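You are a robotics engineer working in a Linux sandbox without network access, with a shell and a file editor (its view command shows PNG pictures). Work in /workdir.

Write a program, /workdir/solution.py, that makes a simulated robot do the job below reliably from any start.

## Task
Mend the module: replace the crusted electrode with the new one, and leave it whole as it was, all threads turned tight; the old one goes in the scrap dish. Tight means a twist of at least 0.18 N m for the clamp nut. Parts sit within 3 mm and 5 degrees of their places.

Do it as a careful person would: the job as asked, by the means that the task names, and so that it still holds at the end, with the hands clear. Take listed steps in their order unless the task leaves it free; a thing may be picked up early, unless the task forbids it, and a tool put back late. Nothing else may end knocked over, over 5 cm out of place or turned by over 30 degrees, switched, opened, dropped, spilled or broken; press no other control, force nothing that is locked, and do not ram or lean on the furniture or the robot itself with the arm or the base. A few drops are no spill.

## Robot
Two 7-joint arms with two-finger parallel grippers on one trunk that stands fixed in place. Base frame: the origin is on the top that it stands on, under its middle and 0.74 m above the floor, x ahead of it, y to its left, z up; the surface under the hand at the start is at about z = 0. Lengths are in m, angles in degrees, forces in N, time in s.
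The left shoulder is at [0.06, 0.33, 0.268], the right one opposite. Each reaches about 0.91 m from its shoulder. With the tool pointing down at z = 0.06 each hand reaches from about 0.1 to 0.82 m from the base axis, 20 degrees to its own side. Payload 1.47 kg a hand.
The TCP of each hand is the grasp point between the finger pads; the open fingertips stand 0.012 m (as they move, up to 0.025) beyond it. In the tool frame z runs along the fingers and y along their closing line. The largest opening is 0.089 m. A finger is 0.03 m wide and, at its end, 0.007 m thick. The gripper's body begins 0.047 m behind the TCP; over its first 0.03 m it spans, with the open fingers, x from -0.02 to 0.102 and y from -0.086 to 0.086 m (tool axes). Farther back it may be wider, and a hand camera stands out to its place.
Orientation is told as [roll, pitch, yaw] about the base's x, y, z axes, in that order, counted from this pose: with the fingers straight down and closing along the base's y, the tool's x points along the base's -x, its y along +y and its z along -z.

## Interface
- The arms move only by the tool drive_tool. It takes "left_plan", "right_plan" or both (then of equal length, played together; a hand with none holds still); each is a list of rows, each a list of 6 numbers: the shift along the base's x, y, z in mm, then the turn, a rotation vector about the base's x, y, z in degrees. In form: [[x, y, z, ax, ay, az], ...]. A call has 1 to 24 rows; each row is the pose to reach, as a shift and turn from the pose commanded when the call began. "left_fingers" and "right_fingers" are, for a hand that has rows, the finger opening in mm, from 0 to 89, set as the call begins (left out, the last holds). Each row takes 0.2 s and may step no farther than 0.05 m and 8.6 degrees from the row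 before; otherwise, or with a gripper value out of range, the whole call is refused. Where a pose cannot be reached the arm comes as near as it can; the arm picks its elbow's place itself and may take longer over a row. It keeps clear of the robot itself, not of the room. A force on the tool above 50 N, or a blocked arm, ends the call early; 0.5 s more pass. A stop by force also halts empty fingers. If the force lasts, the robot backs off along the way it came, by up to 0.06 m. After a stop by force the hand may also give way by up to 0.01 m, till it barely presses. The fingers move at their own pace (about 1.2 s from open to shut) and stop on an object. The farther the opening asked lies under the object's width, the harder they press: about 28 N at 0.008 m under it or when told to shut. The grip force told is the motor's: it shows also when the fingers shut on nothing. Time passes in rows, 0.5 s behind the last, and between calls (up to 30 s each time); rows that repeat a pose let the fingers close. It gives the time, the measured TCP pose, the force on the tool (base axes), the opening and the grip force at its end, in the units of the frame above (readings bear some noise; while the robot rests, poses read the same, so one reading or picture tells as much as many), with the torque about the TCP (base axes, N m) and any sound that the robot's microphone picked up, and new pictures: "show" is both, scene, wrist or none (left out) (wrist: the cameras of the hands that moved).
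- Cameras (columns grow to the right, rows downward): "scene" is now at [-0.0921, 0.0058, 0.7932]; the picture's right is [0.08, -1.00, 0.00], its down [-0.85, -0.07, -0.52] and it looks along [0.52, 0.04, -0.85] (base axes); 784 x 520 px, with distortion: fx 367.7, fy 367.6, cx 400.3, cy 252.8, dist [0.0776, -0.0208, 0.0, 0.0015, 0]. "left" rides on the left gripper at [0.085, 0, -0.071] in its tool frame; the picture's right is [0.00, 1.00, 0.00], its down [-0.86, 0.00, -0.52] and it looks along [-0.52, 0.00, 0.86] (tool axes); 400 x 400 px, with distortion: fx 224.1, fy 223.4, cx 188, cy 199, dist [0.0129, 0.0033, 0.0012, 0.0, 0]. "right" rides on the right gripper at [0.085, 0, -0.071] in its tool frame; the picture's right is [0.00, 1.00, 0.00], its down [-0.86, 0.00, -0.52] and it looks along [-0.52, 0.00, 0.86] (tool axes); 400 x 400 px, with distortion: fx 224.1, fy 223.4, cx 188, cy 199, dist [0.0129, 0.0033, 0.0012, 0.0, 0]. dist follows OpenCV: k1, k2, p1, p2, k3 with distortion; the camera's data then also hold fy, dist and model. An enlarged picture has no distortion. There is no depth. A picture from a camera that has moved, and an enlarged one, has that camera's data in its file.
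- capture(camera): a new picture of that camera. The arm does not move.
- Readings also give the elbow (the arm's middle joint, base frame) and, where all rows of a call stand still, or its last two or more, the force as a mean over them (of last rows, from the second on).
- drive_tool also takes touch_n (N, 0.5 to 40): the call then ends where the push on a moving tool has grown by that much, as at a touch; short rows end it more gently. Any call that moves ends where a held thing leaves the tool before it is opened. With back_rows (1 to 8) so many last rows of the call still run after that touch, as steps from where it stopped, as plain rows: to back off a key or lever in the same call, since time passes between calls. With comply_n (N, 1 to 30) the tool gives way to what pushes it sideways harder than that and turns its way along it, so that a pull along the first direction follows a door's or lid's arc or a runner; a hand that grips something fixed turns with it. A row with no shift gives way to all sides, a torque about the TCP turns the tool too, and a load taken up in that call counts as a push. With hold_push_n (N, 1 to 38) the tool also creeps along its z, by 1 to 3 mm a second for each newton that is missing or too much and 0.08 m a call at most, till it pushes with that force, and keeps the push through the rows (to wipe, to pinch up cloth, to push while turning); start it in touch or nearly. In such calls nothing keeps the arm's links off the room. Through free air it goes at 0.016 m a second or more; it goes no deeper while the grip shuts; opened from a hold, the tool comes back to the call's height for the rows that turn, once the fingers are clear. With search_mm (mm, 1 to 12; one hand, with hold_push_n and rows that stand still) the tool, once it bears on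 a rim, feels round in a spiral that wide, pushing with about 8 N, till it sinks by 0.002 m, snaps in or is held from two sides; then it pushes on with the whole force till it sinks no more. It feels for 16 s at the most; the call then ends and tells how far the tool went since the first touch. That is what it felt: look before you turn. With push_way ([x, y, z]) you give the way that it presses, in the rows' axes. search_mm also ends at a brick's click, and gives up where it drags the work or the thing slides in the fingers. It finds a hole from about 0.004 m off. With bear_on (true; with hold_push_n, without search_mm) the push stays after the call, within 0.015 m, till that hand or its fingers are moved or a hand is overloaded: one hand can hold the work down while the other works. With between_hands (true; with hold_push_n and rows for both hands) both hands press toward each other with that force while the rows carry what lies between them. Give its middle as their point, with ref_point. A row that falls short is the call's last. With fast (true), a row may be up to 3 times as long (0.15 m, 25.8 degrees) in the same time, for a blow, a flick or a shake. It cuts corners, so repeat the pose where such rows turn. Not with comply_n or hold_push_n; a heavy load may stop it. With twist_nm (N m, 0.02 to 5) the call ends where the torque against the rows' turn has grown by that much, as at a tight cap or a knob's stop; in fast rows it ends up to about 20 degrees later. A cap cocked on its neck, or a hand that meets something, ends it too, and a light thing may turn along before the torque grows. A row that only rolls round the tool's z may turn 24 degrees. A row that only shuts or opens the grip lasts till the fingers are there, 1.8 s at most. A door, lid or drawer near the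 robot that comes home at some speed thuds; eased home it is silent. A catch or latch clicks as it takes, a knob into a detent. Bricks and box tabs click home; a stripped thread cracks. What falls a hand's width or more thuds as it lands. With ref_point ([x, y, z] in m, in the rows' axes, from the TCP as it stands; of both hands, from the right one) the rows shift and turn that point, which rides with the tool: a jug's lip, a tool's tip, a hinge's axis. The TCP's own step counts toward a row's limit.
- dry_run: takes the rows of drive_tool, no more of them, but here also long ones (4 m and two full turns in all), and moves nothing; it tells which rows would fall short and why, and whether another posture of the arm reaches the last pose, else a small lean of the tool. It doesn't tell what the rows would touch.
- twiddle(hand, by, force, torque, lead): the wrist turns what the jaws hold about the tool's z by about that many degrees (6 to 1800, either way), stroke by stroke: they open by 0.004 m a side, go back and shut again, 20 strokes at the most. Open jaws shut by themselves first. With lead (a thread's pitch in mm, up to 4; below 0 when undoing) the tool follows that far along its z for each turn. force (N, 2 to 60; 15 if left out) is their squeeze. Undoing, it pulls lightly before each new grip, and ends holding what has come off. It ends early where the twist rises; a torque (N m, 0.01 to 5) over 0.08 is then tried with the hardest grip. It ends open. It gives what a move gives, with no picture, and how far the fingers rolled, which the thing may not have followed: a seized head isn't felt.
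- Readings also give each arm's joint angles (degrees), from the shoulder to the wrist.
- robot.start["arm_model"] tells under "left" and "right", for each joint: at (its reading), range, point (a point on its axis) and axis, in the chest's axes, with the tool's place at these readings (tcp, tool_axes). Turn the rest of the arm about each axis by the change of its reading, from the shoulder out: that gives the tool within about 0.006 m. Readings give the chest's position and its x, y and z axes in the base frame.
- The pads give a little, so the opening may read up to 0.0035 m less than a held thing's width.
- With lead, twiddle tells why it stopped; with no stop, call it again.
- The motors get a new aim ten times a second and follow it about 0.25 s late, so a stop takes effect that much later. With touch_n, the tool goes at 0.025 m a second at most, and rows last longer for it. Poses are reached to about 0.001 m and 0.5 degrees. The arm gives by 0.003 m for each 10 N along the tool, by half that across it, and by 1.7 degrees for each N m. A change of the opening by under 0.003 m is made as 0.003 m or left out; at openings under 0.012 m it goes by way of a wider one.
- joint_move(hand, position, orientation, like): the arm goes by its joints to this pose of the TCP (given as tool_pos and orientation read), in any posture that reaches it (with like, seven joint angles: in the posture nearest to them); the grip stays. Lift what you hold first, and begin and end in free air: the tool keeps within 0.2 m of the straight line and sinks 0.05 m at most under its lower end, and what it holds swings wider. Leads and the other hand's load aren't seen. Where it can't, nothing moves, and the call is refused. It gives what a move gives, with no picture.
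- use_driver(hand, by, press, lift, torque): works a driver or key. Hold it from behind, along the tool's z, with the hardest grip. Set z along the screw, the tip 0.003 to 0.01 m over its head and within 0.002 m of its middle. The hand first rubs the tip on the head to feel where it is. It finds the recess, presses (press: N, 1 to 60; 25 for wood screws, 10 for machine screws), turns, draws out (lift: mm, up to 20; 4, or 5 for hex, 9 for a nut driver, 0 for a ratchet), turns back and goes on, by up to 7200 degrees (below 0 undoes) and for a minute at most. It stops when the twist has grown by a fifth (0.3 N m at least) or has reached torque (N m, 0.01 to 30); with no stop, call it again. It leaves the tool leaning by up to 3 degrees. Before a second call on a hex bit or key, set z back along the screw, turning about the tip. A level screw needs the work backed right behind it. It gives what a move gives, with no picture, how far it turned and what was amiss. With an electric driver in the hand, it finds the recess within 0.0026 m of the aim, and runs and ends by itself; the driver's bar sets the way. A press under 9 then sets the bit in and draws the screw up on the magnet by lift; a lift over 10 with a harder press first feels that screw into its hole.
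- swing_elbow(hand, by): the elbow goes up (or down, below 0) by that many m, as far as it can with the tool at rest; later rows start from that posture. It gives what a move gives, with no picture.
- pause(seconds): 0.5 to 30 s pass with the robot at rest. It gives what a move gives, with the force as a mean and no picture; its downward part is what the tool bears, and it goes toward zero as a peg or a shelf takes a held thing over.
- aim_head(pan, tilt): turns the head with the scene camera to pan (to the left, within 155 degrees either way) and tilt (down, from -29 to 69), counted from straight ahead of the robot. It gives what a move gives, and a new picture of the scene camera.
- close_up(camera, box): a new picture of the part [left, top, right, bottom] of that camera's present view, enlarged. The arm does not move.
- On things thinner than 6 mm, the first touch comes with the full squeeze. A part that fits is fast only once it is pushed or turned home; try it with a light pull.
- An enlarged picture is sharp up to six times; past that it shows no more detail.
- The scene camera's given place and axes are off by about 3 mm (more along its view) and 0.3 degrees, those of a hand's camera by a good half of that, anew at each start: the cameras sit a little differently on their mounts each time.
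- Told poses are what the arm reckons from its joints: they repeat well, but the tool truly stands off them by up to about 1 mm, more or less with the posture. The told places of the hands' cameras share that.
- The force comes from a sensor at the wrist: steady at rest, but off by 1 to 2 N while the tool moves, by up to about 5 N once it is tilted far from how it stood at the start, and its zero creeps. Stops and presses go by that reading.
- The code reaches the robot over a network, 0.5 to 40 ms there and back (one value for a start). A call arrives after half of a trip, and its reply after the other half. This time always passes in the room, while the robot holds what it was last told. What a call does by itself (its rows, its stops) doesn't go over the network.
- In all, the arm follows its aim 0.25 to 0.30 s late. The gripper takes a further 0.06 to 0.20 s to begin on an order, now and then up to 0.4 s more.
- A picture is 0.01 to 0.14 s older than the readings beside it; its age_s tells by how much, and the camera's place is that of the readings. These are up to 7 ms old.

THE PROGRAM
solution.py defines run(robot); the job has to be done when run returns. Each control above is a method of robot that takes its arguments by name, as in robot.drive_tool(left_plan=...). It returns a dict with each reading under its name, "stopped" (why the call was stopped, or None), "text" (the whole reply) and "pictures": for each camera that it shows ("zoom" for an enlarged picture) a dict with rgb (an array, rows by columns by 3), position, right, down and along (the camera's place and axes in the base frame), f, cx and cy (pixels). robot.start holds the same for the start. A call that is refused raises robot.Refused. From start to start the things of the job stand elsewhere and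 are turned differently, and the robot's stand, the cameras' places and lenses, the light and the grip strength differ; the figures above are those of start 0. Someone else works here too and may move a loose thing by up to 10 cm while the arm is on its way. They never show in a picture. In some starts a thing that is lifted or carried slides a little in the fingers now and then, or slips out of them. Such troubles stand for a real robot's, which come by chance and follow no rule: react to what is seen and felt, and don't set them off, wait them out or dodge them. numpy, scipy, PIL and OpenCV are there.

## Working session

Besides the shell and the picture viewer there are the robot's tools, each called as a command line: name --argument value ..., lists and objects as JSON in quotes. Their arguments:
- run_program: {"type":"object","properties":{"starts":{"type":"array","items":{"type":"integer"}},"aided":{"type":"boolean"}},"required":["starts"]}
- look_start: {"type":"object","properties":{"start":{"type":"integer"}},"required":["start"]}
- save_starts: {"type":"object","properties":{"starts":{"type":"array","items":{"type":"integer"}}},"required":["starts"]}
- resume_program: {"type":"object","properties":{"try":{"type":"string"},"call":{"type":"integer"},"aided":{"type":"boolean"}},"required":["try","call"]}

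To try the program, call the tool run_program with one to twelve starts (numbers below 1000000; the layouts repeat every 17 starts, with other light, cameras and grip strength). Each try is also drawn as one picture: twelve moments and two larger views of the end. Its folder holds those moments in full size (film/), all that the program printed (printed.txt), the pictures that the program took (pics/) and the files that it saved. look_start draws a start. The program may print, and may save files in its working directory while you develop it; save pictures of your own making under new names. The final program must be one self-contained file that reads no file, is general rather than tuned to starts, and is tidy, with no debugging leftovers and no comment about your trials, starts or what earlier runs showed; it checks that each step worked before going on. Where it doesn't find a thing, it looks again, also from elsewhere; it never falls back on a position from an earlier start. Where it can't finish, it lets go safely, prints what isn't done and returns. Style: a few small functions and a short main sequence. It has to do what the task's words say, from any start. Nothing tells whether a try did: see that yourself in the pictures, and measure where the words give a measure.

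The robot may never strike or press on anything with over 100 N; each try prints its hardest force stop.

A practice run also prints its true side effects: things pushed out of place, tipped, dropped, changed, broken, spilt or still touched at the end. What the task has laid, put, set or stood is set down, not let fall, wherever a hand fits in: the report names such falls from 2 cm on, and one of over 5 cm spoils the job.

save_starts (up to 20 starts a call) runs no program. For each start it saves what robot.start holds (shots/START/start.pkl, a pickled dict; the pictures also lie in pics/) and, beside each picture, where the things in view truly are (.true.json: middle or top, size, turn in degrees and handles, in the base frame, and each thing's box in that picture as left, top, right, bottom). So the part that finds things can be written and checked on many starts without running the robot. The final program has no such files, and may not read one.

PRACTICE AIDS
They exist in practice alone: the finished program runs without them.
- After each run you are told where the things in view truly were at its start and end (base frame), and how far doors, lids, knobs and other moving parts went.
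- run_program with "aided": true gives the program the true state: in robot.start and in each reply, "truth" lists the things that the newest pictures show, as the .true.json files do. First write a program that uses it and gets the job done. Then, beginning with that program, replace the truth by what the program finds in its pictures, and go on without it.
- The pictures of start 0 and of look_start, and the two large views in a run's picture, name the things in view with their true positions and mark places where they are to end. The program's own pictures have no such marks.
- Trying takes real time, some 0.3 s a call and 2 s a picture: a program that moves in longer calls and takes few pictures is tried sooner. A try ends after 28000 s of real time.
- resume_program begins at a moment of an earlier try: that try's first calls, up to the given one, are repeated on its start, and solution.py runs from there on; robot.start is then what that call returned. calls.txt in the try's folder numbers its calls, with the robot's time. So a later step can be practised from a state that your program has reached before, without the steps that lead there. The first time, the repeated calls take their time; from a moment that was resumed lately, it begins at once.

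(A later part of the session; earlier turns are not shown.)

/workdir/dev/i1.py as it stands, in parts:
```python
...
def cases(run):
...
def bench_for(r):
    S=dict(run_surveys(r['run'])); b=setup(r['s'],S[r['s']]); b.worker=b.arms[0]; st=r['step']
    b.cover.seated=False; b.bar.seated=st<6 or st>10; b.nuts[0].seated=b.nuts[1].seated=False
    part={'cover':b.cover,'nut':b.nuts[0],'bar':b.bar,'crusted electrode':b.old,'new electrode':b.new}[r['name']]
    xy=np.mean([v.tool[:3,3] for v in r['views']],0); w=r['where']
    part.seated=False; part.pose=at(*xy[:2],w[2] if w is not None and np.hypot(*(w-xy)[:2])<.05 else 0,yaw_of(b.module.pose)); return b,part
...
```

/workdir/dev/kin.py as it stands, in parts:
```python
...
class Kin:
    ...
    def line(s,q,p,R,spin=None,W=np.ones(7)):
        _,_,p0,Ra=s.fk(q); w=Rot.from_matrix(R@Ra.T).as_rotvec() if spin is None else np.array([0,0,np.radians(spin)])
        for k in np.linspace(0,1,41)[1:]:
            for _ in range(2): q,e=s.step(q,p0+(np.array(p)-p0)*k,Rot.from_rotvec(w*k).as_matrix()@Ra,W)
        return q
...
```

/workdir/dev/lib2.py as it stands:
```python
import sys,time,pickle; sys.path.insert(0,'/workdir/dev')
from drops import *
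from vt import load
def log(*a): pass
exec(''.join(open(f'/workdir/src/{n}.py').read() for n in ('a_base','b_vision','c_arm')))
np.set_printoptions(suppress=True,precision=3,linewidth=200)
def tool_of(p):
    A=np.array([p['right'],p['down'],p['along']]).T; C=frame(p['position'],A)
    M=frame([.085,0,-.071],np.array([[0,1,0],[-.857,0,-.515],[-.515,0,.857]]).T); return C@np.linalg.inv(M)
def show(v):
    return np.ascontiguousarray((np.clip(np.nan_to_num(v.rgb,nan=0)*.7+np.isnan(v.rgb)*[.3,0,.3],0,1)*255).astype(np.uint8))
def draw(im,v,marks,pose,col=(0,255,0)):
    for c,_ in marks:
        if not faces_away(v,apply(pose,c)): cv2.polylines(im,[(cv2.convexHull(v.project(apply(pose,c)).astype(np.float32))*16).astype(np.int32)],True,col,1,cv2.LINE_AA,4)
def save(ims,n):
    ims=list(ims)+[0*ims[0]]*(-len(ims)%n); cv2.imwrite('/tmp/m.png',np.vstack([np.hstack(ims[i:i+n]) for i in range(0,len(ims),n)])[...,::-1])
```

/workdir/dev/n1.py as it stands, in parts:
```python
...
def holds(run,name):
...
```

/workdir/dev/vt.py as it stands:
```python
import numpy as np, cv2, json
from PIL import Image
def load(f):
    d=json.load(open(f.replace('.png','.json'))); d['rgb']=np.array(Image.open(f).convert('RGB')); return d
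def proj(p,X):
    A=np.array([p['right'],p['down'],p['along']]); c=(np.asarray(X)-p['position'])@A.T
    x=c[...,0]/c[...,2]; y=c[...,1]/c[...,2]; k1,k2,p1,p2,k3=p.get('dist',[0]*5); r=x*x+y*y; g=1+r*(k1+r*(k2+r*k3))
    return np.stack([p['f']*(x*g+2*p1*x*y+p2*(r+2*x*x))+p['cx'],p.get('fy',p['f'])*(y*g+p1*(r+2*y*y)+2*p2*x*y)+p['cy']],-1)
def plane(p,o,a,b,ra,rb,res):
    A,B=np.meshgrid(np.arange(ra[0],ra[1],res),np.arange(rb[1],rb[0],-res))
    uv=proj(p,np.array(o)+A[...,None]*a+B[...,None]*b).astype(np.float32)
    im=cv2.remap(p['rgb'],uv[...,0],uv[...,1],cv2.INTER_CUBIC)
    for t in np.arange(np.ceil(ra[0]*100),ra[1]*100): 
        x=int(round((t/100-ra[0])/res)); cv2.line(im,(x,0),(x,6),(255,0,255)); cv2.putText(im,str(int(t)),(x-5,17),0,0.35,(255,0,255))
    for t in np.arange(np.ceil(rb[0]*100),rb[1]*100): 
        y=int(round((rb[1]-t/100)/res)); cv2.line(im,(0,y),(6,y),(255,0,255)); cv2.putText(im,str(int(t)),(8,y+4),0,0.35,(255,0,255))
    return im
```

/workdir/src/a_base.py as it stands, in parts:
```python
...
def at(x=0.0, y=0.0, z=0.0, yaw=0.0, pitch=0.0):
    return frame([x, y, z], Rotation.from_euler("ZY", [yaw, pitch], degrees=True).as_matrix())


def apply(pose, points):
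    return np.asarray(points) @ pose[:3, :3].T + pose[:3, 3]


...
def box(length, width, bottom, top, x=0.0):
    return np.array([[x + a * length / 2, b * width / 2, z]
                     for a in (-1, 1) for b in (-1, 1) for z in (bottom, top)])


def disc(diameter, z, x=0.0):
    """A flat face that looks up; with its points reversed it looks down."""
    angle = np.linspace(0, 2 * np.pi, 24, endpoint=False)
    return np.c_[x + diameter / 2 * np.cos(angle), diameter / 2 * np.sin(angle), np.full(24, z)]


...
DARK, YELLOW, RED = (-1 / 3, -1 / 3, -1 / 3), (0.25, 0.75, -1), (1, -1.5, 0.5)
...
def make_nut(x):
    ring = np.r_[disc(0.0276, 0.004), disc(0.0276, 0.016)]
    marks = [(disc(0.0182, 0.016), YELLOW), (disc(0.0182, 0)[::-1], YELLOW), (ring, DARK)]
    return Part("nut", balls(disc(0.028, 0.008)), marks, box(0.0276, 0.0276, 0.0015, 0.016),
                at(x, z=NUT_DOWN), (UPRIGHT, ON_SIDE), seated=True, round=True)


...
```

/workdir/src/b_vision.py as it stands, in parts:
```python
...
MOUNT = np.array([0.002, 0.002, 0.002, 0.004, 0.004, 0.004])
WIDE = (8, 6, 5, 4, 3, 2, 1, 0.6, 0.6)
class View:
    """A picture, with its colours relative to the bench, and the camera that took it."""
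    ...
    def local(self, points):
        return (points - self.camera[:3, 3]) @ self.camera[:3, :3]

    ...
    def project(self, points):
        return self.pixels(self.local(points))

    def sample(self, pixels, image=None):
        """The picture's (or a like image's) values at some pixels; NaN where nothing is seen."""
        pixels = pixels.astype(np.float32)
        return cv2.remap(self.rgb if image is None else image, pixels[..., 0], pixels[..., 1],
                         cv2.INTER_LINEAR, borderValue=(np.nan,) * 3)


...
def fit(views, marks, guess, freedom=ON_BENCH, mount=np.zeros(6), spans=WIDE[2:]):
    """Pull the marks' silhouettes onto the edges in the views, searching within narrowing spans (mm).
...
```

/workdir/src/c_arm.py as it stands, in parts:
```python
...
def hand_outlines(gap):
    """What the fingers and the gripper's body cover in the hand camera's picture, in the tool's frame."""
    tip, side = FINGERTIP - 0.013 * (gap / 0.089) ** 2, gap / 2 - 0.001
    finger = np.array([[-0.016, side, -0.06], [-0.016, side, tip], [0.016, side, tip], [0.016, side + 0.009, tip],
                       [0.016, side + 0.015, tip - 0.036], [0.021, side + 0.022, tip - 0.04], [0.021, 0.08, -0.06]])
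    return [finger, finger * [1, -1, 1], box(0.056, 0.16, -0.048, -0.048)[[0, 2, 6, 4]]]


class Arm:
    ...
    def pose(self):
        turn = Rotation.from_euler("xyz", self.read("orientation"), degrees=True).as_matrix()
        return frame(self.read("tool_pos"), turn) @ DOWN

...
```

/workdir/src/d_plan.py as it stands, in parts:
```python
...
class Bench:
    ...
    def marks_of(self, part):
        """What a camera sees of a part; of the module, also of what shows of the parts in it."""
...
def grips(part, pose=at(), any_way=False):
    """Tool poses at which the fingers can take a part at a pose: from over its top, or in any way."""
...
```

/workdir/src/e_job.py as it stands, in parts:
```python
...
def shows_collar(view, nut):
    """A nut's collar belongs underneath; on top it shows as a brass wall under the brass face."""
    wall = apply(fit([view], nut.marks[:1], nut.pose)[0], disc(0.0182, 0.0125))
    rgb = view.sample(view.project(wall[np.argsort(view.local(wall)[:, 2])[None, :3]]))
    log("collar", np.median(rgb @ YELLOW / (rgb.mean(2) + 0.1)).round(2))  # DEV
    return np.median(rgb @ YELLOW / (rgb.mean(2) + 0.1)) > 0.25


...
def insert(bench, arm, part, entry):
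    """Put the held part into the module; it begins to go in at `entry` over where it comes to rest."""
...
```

```bash
cd /workdir && grep -E "straddle|tug|stroke|SETBACK|hold nut|gap nut" runs/030_start592/log.txt | awk '($1>305 && $1<380) || ($1>490 && $1<570)' | cut -c1-110; echo; grep -E "straddle|tug|stroke|SETBACK|hold nut" runs/030_start594/log.txt | awk '($1>205 && $1<270)' | cut -c1-110
```

```text
 309.2 gap nut 0.0272 21.1 [-0.1 -0.3  0.4]
 312.1 stroke 260 6.0 [-0.6 -0.4  0.8] 0.0 None
 317.6 gap nut 0.028 28.4 [-0.2 -0.5  0.7]
 320.5 stroke 260 6.0 [-0.2 -0.5  0.5] 0.01 None
 322.1 hold nut 0.69 (0.1 0.0 -0.0 | 0.0 -0.0 4.7) knob [ 0.  -0.  17.7]
 325.2 SETBACK staged drop of the nut
 359.8 straddle [ 34. 164. 294.] [1. 1.] (0.4 -0.0 0.4 | 0.0 0.0 0.5)
 363.8 gap nut 0.0275 27.5 [ 1.  -1.7  0. ]
 366.8 stroke 260 6.0 [-1.3 -0.1  0.3] -0.3 None
 368.0 tug 0 [-0.6 -0.1  0. ]
 374.7 gap nut 0.0275 28.2 [-0.3 -0.1  0.1]
 377.6 stroke 260 6.0 [ 0.1 -0.7  0.3] -0.32 None
 378.9 tug 1 [-0.8  0.1  0.2]
 492.7 gap nut 0.0275 27.9 [-3.7  3.3  2.2]
 495.6 stroke 259 6.0 [ 0.5 -0.6  0.3] -0.34 None
 496.9 tug 12 [-0.4 -0.3  0.3]
 503.7 SETBACK the nut does not come off
 536.8 straddle [ 34. 164. 294.] [1. 1.] (0.3 0.1 0.6 | 0.0 0.0 -1.8)
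 541.4 gap nut 0.0275 28.3 [ 0.2 -0.7  0.6]
 544.4 stroke 260 6.0 [-2.1  0.4  0.4] -0.29 None
 545.6 tug 0 [-1.1 -0.3  0.3]
 552.3 gap nut 0.0275 27.8 [-0.3 -0.3  0.5]
 555.3 stroke 260 6.0 [ 0.2 -2.2  0.3] 0.01 None
 556.8 hold nut 0.74 (-0.3 -0.1 -0.0 | -0.0 0.0 3.9) knob [-0.   0.  17.7]

 205.3 stroke 260 6.0 [-0.2 -0.4  0.3] -0.01 None
 213.7 stroke 260 6.0 [ 0.1  0.3 -0.1] -0.01 None
 215.3 hold nut 0.64 (-0.4 0.1 -0.0 | 0.0 -0.0 -2.2) knob [ 0.   0.  17.7]
 218.4 SETBACK staged drop of the nut
 252.0 straddle [ 86. 216. 346.] [1. 1.] (-0.0 0.1 0.0 | 0.0 0.0 2.3)
 259.2 stroke 260 6.0 [ 1.7 -2.3  0.4] -0.18 None
 260.8 hold nut 0.69 (-0.5 0.0 0.0 | -0.0 0.0 -1.3) knob [ 0.  -0.  17.7]
```

```bash
cd /workdir && grep "inspect nut" runs/030_start592/log.txt | cut -c1-100; awk '$2>361 && $2<368' runs/030_start592/calls.txt; awk '$2>700 && $2<712' runs/029_start567/calls.txt; grep -E "inspect nut|worker" runs/029_start567/log.txt | cut -c1-200
cat > solution.py <<'E'
import numpy as np
def run(robot):
    def d(rows,**o):
        r=robot.drive_tool(left_plan=np.array(rows,float).tolist(),**o)
        print(np.round(r['left_tool_pos'],4),r['left_orientation'],r['left_contact_force'],r['left_wrist_torque'],r['left_finger_gap'],(r['stopped'] or '')[:40],r.get('heard')); return r
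    d([[0,0,0,0,0,0]]*2)
    for k in range(3): d([[0,0,0,0,0,3]])
    for k in range(4): d([[0,0,.5,0,0,0],[0,0,1,0,0,0]])
    for k in range(5): d([[0,0,0,0,0,20],[0,0,0,0,0,40]])
    for k in range(3): d([[0,0,1,0,0,0],[0,0,2,0,0,0]])
E
```

```text
 341.7 inspect nut [{'centre': [0.555, 0.185, 0.125], 'yaw': 24.0, 'tilt': 0}, {'centre': [0.36, 0.2
 516.1 inspect nut [{'centre': [0.554, 0.188, 0.125], 'yaw': 26.0, 'tilt': 0}, {'centre': [0.36, 0.2
1479.1 inspect nut [{'centre': [0.32, 0.011, 0.008], 'yaw': -87.0, 'tilt': 0}, {'centre': [0.399, -0
187 362.7 s drive_tool
188 363.8 s drive_tool
189 366.8 s drive_tool
374 702.1 s joint_move
375 702.1 s capture
376 704.6 s joint_move
377 704.6 s capture
   9.4 worker left [[-1.0, 0.0, 0.26], [0.71, 0.71, 0.88], [-0.75, -0.66, 0.34], [0.64, -0.77, 0.95]]
 607.3 inspect nut [{'centre': [0.3, 0.011, 0.008], 'yaw': 86.0, 'tilt': 0}, {'centre': [0.524, 0.201, 0.008], 'yaw': 51.0, 'tilt': 0}]
 704.6 inspect nut [{'centre': [0.3, 0.011, 0.008], 'yaw': 86.0, 'tilt': 0}, {'centre': [0.592, 0.215, 0.008], 'yaw': -21.0, 'tilt': 180}]
 770.7 inspect nut [{'centre': [0.3, 0.011, 0.008], 'yaw': 86.0, 'tilt': 0}, {'centre': [0.579, 0.281, 0.008], 'yaw': 166.0, 'tilt': 0}]
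```

resume_program --try "030_start592" --call 188

```text
start 592: the program ran to its end; ended at 380 s after 16 calls; force stops 0; side effects: em nut0 is still touched; picture: runs/031_start592/film.png
truly, at the start (base frame, m): electrode module middle [0.475, 0.149, 0.061], turned -156.0 degrees; sodium electrode middle [0.526, 0.172, 0.076], turned -156.0 degrees; new electrode middle [0.849, -0.05, 0.023], turned -171.0 degrees; chloride electrode middle [0.475, 0.149, 0.076], turned -156.0 degrees; calcium electrode middle [0.45, 0.137, 0.076], turned -156.0 degrees; reference electrode middle [0.424, 0.126, 0.076], turned -156.0 degrees; clamp bar middle [0.475, 0.149, 0.105], turned -156.0 degrees; clamp nut middle [0.555, 0.185, 0.119], turned -156.0 degrees; clamp nut middle [0.395, 0.113, 0.119], turned -156.0 degrees; electrode cover middle [0.475, 0.149, 0.1], turned -156.0 degrees; crusted electrode middle [0.501, 0.16, 0.076], turned -156.0 degrees; dish top [0.161, 0.047, 0.004], turned 174.0 degrees; module leaflet middle [0.445, -0.264, 0.133], turned -162.0 degrees
truly, at the end (base frame, m): electrode module middle [0.474, 0.149, 0.061], turned -156.0 degrees; sodium electrode middle [0.525, 0.173, 0.076], turned -156.0 degrees; new electrode middle [0.849, -0.05, 0.023], turned -171.0 degrees; chloride electrode middle [0.474, 0.15, 0.076], turned -156.0 degrees; calcium electrode middle [0.449, 0.138, 0.076], turned -156.0 degrees; reference electrode middle [0.423, 0.127, 0.076], turned -156.0 degrees; clamp bar middle [0.474, 0.149, 0.105], turned -156.0 degrees; clamp nut middle [0.555, 0.187, 0.135], turned -134.0 degrees; clamp nut middle [0.36, 0.23, 0.008], turned 32.0 degrees; electrode cover middle [0.561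, 0.009, 0.055], turned -160.0 degrees; crusted electrode middle [0.5, 0.161, 0.076], turned -156.0 degrees; dish top [0.161, 0.047, 0.004], turned 174.0 degrees; module leaflet middle [0.445, -0.264, 0.133], turned -162.0 degrees; scrap dish middle [0.161, 0.047, 0.013], turned 174.0 degrees
[0.5555 0.186  0.1428] [-0.1, 0.0, 33.8] [1.5, -2.1, 0.1] [-0.06, -0.02, 0.03] 0.0275  None
[0.5553 0.1859 0.1428] [-0.1, 0.1, 36.6] [-0.5, -0.7, 1.0] [-0.03, -0.04, -0.21] 0.0272  None
[0.5553 0.186  0.1428] [-0.1, 0.1, 39.3] [-0.2, -0.3, 0.4] [0.0, -0.02, -0.33] 0.0272  None
[0.5554 0.186  0.1428] [-0.1, 0.1, 42.2] [-0.4, -0.1, 0.5] [0.04, -0.02, -0.48] 0.0272  None
[0.5557 0.1861 0.1437] [-0.1, 0.1, 42.7] [-0.7, 0.2, -0.4] [-0.04, -0.09, 0.03] 0.0272  None
[0.5549 0.1862 0.1445] [-0.1, 0.1, 43.1] [-0.6, -0.3, -0.1] [0.04, -0.07, 0.0] 0.0272  None
[0.5549 0.1863 0.1458] [-0.1, 0.1, 43.1] [-0.4, -0.1, 0.1] [0.0, -0.05, 0.0] 0.0272  None
[0.5551 0.1865 0.1468] [-0.1, 0.1, 43.1] [-0.4, -0.2, -0.1] [0.02, -0.05, 0.01] 0.0272  None
[0.5552 0.1864 0.1464] [0.0, 0.2, 83.2] [-0.3, 0.0, 0.1] [0.01, -0.04, 0.0] 0.0272  None
[0.555  0.1855 0.1461] [-0.1, -0.2, 123.0] [-0.2, -0.2, 0.0] [0.02, -0.02, 0.0] 0.0272  None
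[0.5549 0.1856 0.1469] [0.0, -0.1, 163.0] [-0.4, -0.4, 0.1] [0.05, -0.06, 0.0] 0.0272  None
[0.5549 0.1861 0.1467] [0.1, -0.2, -157.0] [-0.2, -0.2, -0.2] [0.02, -0.02, 0.01] 0.0272  None
[0.5546 0.186  0.1467] [-0.2, 0.1, -116.9] [-0.8, -0.5, 0.0] [-0.03, -0.04, 0.0] 0.0272  None
[0.5548 0.1862 0.1489] [-0.1, 0.1, -117.0] [-0.5, 0.0, -0.2] [-0.01, -0.06, 0.01] 0.0272  None
[0.5546 0.1861 0.1508] [-0.1, 0.1, -117.0] [-0.2, -0.2, -0.4] [0.03, -0.02, 0.01] 0.0272  None
[0.5545 0.186  0.1525] [-0.1, 0.1, -117.0] [-0.3, 0.0, -0.1] [-0.01, -0.04, 0.01] 0.0272  None
```

```bash
cd /workdir && cat > solution.py <<'E'
import numpy as np
def run(robot):
    def d(rows,**o):
        r=robot.drive_tool(left_plan=np.array(rows,float).tolist(),**o)
        print(np.round(r['left_tool_pos'],4),r['left_orientation'],r['left_contact_force'],r['left_wrist_torque'],r['left_finger_gap'],(r['stopped'] or '')[:40],r.get('heard')); return r
    d(np.outer(np.arange(1,13)/12,[0,0,2,0,0,260]))
    d(np.outer(np.arange(1,6)/5,[0,0,4,0,0,0]),touch_n=2.5)
    d(np.outer(np.arange(1,6)/5,[0,0,4,0,0,0]),touch_n=8)
E
```

```text
(no output)
```

resume_program --try "030_start592" --call 188

```text
start 592: the program ran to its end; ended at 371 s after 3 calls; force stops 0; side effects: em nut0 is still touched; picture: runs/032_start592/film.png
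truly, at the start (base frame, m): electrode module middle [0.475, 0.149, 0.061], turned -156.0 degrees; sodium electrode middle [0.526, 0.172, 0.076], turned -156.0 degrees; new electrode middle [0.849, -0.05, 0.023], turned -171.0 degrees; chloride electrode middle [0.475, 0.149, 0.076], turned -156.0 degrees; calcium electrode middle [0.45, 0.137, 0.076], turned -156.0 degrees; reference electrode middle [0.424, 0.126, 0.076], turned -156.0 degrees; clamp bar middle [0.475, 0.149, 0.105], turned -156.0 degrees; clamp nut middle [0.555, 0.185, 0.119], turned -156.0 degrees; clamp nut middle [0.395, 0.113, 0.119], turned -156.0 degrees; electrode cover middle [0.475, 0.149, 0.1], turned -156.0 degrees; crusted electrode middle [0.501, 0.16, 0.076], turned -156.0 degrees; dish top [0.161, 0.047, 0.004], turned 174.0 degrees; module leaflet middle [0.445, -0.264, 0.133], turned -162.0 degrees
truly, at the end (base frame, m): electrode module middle [0.474, 0.149, 0.061], turned -156.0 degrees; sodium electrode middle [0.525, 0.173, 0.076], turned -156.0 degrees; new electrode middle [0.849, -0.05, 0.023], turned -171.0 degrees; chloride electrode middle [0.474, 0.15, 0.076], turned -156.0 degrees; calcium electrode middle [0.449, 0.138, 0.076], turned -156.0 degrees; reference electrode middle [0.423, 0.127, 0.076], turned -156.0 degrees; clamp bar middle [0.474, 0.149, 0.105], turned -156.0 degrees; clamp nut middle [0.555, 0.186, 0.134], turned 26.0 degrees; clamp nut middle [0.36, 0.23, 0.008], turned 32.0 degrees; electrode cover middle [0.561, 0.009, 0.055], turned -160.0 degrees; crusted electrode middle [0.5, 0.161, 0.076], turned -156.0 degrees; dish top [0.161, 0.047, 0.004], turned 174.0 degrees; module leaflet middle [0.445, -0.264, 0.133], turned -162.0 degrees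; scrap dish middle [0.161, 0.047, 0.013], turned 174.0 degrees
[0.5553 0.186  0.1462] [-0.1, 0.1, -66.1] [0.0, 0.0, 0.0] [0.0, 0.0, 0.0] 0.028  None
[0.5551 0.1859 0.1487] [-0.1, 0.2, -66.1] [-0.2, 0.1, 0.0] [-0.02, -0.02, 0.01] 0.028  None
[0.555  0.1857 0.1524] [-0.1, 0.1, -66.1] [-0.3, -0.2, 0.0] [0.02, -0.04, 0.0] 0.028  None
```

```bash
cd /workdir && cat > solution.py <<'E'
import numpy as np
def run(robot):
    def d(ch,n=12,**o): return robot.drive_tool(left_plan=np.outer(np.arange(1,n+1)/n,ch).tolist(),**o)
    r=d(np.zeros(6),1,left_fingers=57)
    for z in (.1,.0265,.0265):
        r=d(np.r_[1000*(np.array([.592,.215,z])-r['left_tool_pos']),0,0,0])
    for k in range(3):
        robot.capture(camera='left'); print(r['left_tool_pos'],r['left_orientation']); r=d([0,0,0,0,0,-70])
E
```

```text
(no output)
```

resume_program --try "029_start567" --call 377

```text
start 567: the program ran to its end; ended at 724 s after 10 calls; force stops 0; side effects: none; picture: runs/033_start567/film.png
truly, at the start (base frame, m): electrode module middle [0.361, 0.211, 0.061], turned -120.0 degrees; sodium electrode middle [0.388, 0.259, 0.076], turned -120.0 degrees; new electrode middle [0.534, 0.314, 0.023], turned 70.0 degrees; chloride electrode middle [0.361, 0.211, 0.076], turned -120.0 degrees; calcium electrode middle [0.347, 0.187, 0.076], turned -120.0 degrees; reference electrode middle [0.333, 0.162, 0.076], turned -120.0 degrees; clamp bar middle [0.361, 0.211, 0.105], turned -120.0 degrees; clamp nut middle [0.404, 0.287, 0.119], turned -120.0 degrees; clamp nut middle [0.317, 0.134, 0.119], turned -120.0 degrees; electrode cover middle [0.361, 0.211, 0.1], turned -120.0 degrees; crusted electrode middle [0.374, 0.235, 0.076], turned -120.0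 degrees; dish top [0.201, -0.086, 0.004], turned -136.0 degrees; module leaflet middle [0.5, -0.03, 0.133], turned -131.0 degrees; scrap dish middle [0.201, -0.086, 0.013], turned -136.0 degrees
truly, at the end (base frame, m): electrode module middle [0.361, 0.211, 0.061], turned -120.0 degrees; sodium electrode middle [0.388, 0.26, 0.076], turned -120.0 degrees; new electrode middle [0.374, 0.235, 0.076], turned 60.0 degrees; chloride electrode middle [0.36, 0.211, 0.076], turned -120.0 degrees; calcium electrode middle [0.346, 0.187, 0.076], turned -120.0 degrees; reference electrode middle [0.332, 0.162, 0.076], turned -120.0 degrees; clamp bar middle [0.36, 0.211, 0.105], turned -120.0 degrees; clamp nut middle [0.3, 0.011, 0.008], turned 86.0 degrees; clamp nut middle [0.592, 0.215, 0.008], turned -21.0 degrees; electrode cover middle [0.42, 0.49, 0.055], turned -160.0 degrees; crusted electrode middle [0.2, -0.087, 0.027], turned -136.0 degrees; dish top [0.201, -0.086, 0.004], turned -136.0 degrees; module leaflet middle [0.459, -0.039, 0.133], turned -123.0 degrees
[0.5916, 0.215, 0.0268] [-0.1, 0.0, -61.2]
[0.5921, 0.2146, 0.0269] [0.0, 0.2, -131.2]
[0.5921, 0.2148, 0.0268] [-0.1, -0.1, 158.9]
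```

```bash
cd /workdir && cat > /tmp/v.py <<'E'
import sys; sys.path.insert(0,'/workdir/dev')
from n1 import *
n=make_nut(0); ims=[]; off.log=print
for f in sorted(glob.glob('runs/033_start567/pics/*left.png'))[-3:]:
    v=View(p:=load(f),np.eye(4),tool_of(p),hand_outlines(.057)); n.pose=at(.592,.215,0); shows_collar(v,n)
    P=fit([v],n.marks[:1],n.pose)[0]; im=show(v); c0=v.project(apply(P,[[0,0,.01]]))[0].astype(int)
    im=cv2.resize(im[c0[1]-45:c0[1]+45,c0[0]-45:c0[0]+45],(360,360),interpolation=cv2.INTER_CUBIC)
    w=apply(P,disc(.0182,.0125))
    for q in v.project(np.r_[w[np.argsort(v.local(w)[:,2])[:3]],apply(P,disc(.0182,.016))]): cv2.circle(im,((q-c0+45.5)*4).astype(int),1,(255,0,0),-1)
    ims.append(im)
save(ims,3)
E
python3 /tmp/v.py
```

```text
collar 0.35
collar 0.09
collar 0.22
```

View /tmp/m.png

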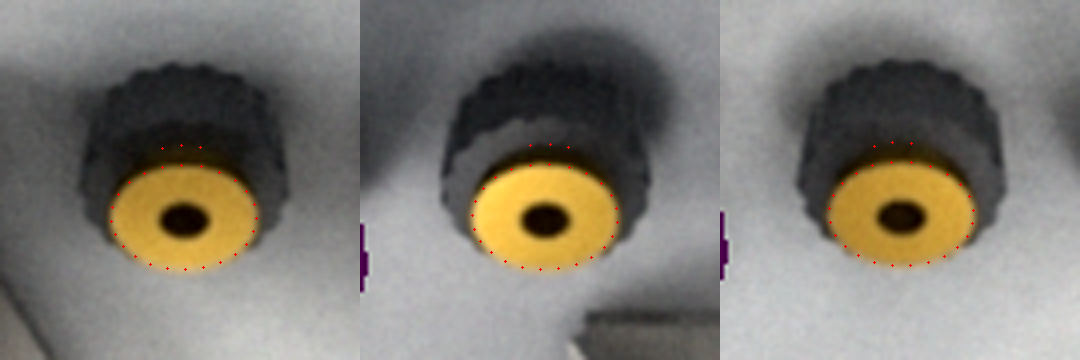

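```bash
cd /workdir && cat > /tmp/v.py <<'E'
import sys; sys.path.insert(0,'/workdir/dev')
from n1 import *
n=make_nut(0); U=[];Dn=[]
for f in sorted(glob.glob('runs/033_start567/pics/*left.png'))[-3:]:
    v=View(p:=load(f),np.eye(4),tool_of(p),hand_outlines(.057)); Dn.append((v,fit([v],n.marks[:1],at(.592,.215,0))[0]))
for run in ('027','028','029','030'):
  for s,t,v,tk in holds(run,'nut'):
    if 'lean 0 tilt 0' not in tk: continue
    P=v.tool@np.linalg.inv(grips(n)[0]); U.append((v,fit([v],n.marks[:1],at(*P[:2,3],0))[0]))
def val(v,P,z):
    w=apply(P,disc(.0182,z)); rgb=v.sample(v.project(w[np.argsort(v.local(w)[:,2])[None,:3]])); return np.median(rgb@YELLOW/(rgb.mean(2)+.1))
for z in (.013,.0135,.014,.0145): print(z,np.round([val(*x,z) for x in Dn],2),np.sort([val(*x,z) for x in U])[-5:].round(2),len(U))
E
python3 /tmp/v.py
```

```text
0.013 [0.43 0.22 0.34] [0.02 0.02 0.02 0.02 0.03] 52
0.0135 [0.52 0.4  0.45] [0.02 0.03 0.03 0.04 0.04] 52
0.014 [0.57 0.53 0.55] [0.06 0.07 0.07 0.07 0.09] 52
0.0145 [0.67 0.62 0.65] [0.15 0.15 0.16 0.16 0.19] 52
```

```bash
cd /workdir && cat > /tmp/v.py <<'E'
import sys; sys.path.insert(0,'/workdir/dev')
from i1 import *
ims=[]
for r in cases('029'):
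    if r['id']=='564@507':
        b,part=bench_for(r); b.bar.seated=False
        M=max((fit(r['views'],b.marks_of(b.module),b.module.pose@at(yaw=y),spans=WIDE,mount=MOUNT) for y in (0,180)),key=lambda x:x[1].mean())[0]
        for v in r['views'][:2]:
            im=show(v); c0=v.project(apply(M,[[0,0,.06]]))[0].astype(int); K=4
            im=cv2.resize(im[c0[1]-55:c0[1]+55,max(c0[0]-130,0):c0[0]+90],None,fx=K,fy=K,interpolation=cv2.INTER_CUBIC); o=np.array([max(c0[0]-130,0),c0[1]-55])
            P=((v.project(apply(M,box(.148,.035,.051,.073)))-o+.5)*K).astype(int)
            for i in range(8):
                for j in (1,2,4):
                    if not i&j: cv2.line(im,P[i],P[i+j],(255,0,0),1)
            ims.append(cv2.resize(im,(880,440)))
save(ims[:1],1)
E
python3 /tmp/v.py
```

```text
(no output)
```

```bash
cd /workdir && wc -l src/* && cat src/a_base.py
```

```text
  190 src/a_base.py
  242 src/b_vision.py
  191 src/c_arm.py
  304 src/d_plan.py
  609 src/e_job.py
 1536 total
"""Mend the electrode module: open it, swap the crusted electrode for the new one, close it again.

Lengths are in metres and angles in degrees. A pose is a 4 x 4 matrix in the base frame; a part's
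own frame has its origin under its middle and its x axis along its length.
"""
from contextlib import suppress
from dataclasses import dataclass
from itertools import product

import cv2
import numpy as np
from scipy import ndimage, optimize
from scipy.spatial.distance import cdist
from scipy.spatial.transform import Rotation


class Setback(Exception):
    """A step did not work."""


class Blocked(Setback):
    """An arm did not get where it was sent."""


# ---------------------------------------------------------------- geometry

DOWN = np.diag([-1.0, 1.0, -1.0, 1.0])  # the tool with its fingers straight down


def frame(position, rotation):
    pose = np.eye(4)
    pose[:3, :3], pose[:3, 3] = rotation, position
    return pose


def at(x=0.0, y=0.0, z=0.0, yaw=0.0, pitch=0.0):
    return frame([x, y, z], Rotation.from_euler("ZY", [yaw, pitch], degrees=True).as_matrix())


def apply(pose, points):
    return np.asarray(points) @ pose[:3, :3].T + pose[:3, 3]


def yaw_of(pose):
    return np.degrees(np.arctan2(-pose[0, 1], pose[1, 1]))


def tilt_of(pose):
    """The angle between a pose's z axis and straight up."""
    return np.degrees(np.arccos(np.clip(pose[2, 2], -1, 1)))


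def wrap(angle, period=360):
    return (angle + period / 2) % period - period / 2


def apart(one, other):
    """The level distance between two poses."""
    return np.linalg.norm(one[:2, 3] - other[:2, 3])


def difference(start, goal):
    """The shift (m) and the rotation vector (degrees) from one pose to another, in base axes."""
    turn = Rotation.from_matrix(goal[:3, :3] @ start[:3, :3].T).as_rotvec(degrees=True)
    return np.r_[goal[:3, 3] - start[:3, 3], turn]


def displaced(pose, change):
    """A pose shifted (m) and turned (a rotation vector in degrees) along the base axes."""
    return frame(pose[:3, 3] + change[:3], Rotation.from_rotvec(change[3:], degrees=True).as_matrix() @ pose[:3, :3])


def matches(one, other, distance, angle):
    change = difference(one, other)
    return np.linalg.norm(change[:3]) < distance and np.linalg.norm(change[3:]) < angle


def box(length, width, bottom, top, x=0.0):
    return np.array([[x + a * length / 2, b * width / 2, z]
                     for a in (-1, 1) for b in (-1, 1) for z in (bottom, top)])


def disc(diameter, z, x=0.0):
    """A flat face that looks up; with its points reversed it looks down."""
    angle = np.linspace(0, 2 * np.pi, 24, endpoint=False)
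    return np.c_[x + diameter / 2 * np.cos(angle), diameter / 2 * np.sin(angle), np.full(24, z)]


def balls(corners, radius=0.008):
    """Balls (rows of x, y, z, radius) that fill the box around some corners."""
    low, high = corners.min(0), corners.max(0)
    inset = np.minimum(radius * 0.7, (high - low) / 2)
    ticks = [np.linspace(a, b, int((b - a) / (2.4 * radius) + 1.9)) for a, b in zip(low + inset, high - inset)]
    points = np.stack(np.meshgrid(*ticks), -1).reshape(-1, 3)
    return np.c_[points, np.full(len(points), radius)]


def moved(pose, shape):
    return np.c_[apply(pose, shape[:, :3]), shape[:, 3]]


def bottom_of(shape):
    return (shape[:, 2] - shape[:, 3]).min()


# ---------------------------------------------------------------- parts

# A cue weighs red, green and blue so that a part stands out from what is around it.
DARK, YELLOW, RED = (-1 / 3, -1 / 3, -1 / 3), (0.25, 0.75, -1), (1, -1.5, 0.5)
GREEN, BLUE, BROWN, ANY_EDGE = (-1, 1, 0), (-1, 0, 1), (1, 0, -1), None

STUDS = (-0.088, 0.088)  # their places along the module
PITCH = 0.001  # of the studs' thread
NUT_DOWN, NUT_FREE = 0.111, 0.117  # a nut's height on the bar, and at the start of the thread
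TIGHT = 0.33  # N m, well over the 0.18 asked for

# The ways in which a part can lie, from upright to upside down.
UPRIGHT, ON_SIDE, UPSIDE_DOWN = at(), at(yaw=-90) @ at(pitch=90) @ at(yaw=90), at(pitch=180)
ON_END = at(pitch=90)


@dataclass(eq=False)
class Part:
    name: str
    shape: np.ndarray  # balls that fill it
    marks: list  # what a camera sees of it: (corners of a convex solid or of a face, cue)
    knob: np.ndarray = None  # corners of the box that the fingers may take
    seat: np.ndarray = None  # its place in the module's frame
    ways: tuple = (UPRIGHT,)
    seated: bool = False
    round: bool = False
    pose: np.ndarray = None  # when it is not seated
    lost: bool = False  # then the pose is where it was last known to be

    @property
    def corners(self):
        return np.concatenate([np.zeros((1, 3))] + [corners for corners, _ in self.marks])

    def resting(self, way):
        """Its pose when it lies in some way on the origin, with its first mark over that."""
        middle = apply(way, self.marks[0][0]).mean(0)
        return at(*-middle[:2], -apply(way, self.corners)[:, 2].min()) @ way

    def width(self, hold):
        """Its width between the fingers, given its pose in the tool's frame."""
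        return np.ptp(self.knob, axis=0)[np.argmax(np.abs(hold[1, :3]))]


def make_module():
    solids = [box(0.24, 0.11, 0, 0.045), box(0.2, 0.04, 0.045, 0.099), *(box(0, 0, 0.1, 0.122, x) for x in STUDS)]
    return Part("module", np.concatenate([balls(solid) for solid in solids]), [(box(0.214, 0.0498, 0.045, 0.051), DARK)])


def make_cover():
    hood, handle = box(0.22, 0.056, 0, 0.092), box(0.0475, 0.0138, 0.092, 0.11)
    return Part("cover", np.r_[balls(hood), balls(handle)], [(handle, DARK), (hood, ANY_EDGE)],
                box(0.05, 0.014, 0.094, 0.11), at(z=0.0455), (UPRIGHT, ON_SIDE), seated=True)


def make_nut(x):
    ring = np.r_[disc(0.0276, 0.004), disc(0.0276, 0.016)]
    marks = [(disc(0.0182, 0.016), YELLOW), (disc(0.0182, 0)[::-1], YELLOW), (ring, DARK)]
    return Part("nut", balls(disc(0.028, 0.008)), marks, box(0.0276, 0.0276, 0.0015, 0.016),
                at(x, z=NUT_DOWN), (UPRIGHT, ON_SIDE), seated=True, round=True)


def make_bar():
    body = box(0.2, 0.02, 0, 0.012)
    return Part("bar", balls(body), [(body, ANY_EDGE)] + [(disc(0.0072, 0.012, x), DARK) for x in STUDS],
                box(0.2, 0.02, 0.001, 0.012), at(z=0.099), seated=True)


def make_electrode(name, x, cap, body=ANY_EDGE, seated=True):
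    marks = [(box(0.0221, 0.026, 0.04, 0.046), cap), (box(0.0221, 0.026, 0, 0.046), body)]
    return Part(name, balls(marks[1][0]), marks, box(0.022, 0.026, 0.023, 0.046), at(x, z=0.053),
                (UPRIGHT, ON_SIDE, ON_END, UPSIDE_DOWN), seated)


def make_dish():
    shape, rounded = balls(box(0.11, 0.09, 0, 0.025)), box(0.094, 0.074, 0, 0.0215)[:, None] + disc(0.016, 0)[::2]
    return Part("dish", shape[(np.abs(shape[:, :2]) > [0.045, 0.035]).any(1)], [(rounded.reshape(-1, 3), YELLOW)])


LEAFLET_FOOT = np.array([[-0.21, -0.096, 0], [0.21, -0.096, 0], [0.21, 0.096, 0], [-0.21, 0.096, 0]])
LEAFLET_SHEET = np.array([[-0.21, -0.096, 0], [0.21, -0.096, 0], [0.21, 0.05, 0.265], [-0.21, 0.05, 0.265]])


def make_leaflet():
    layers = np.linspace(LEAFLET_FOOT, LEAFLET_SHEET[[3, 2, 2, 3]], 10)
    return Part("leaflet", np.concatenate([balls(corners, 0.015) for corners in layers]), [])
```

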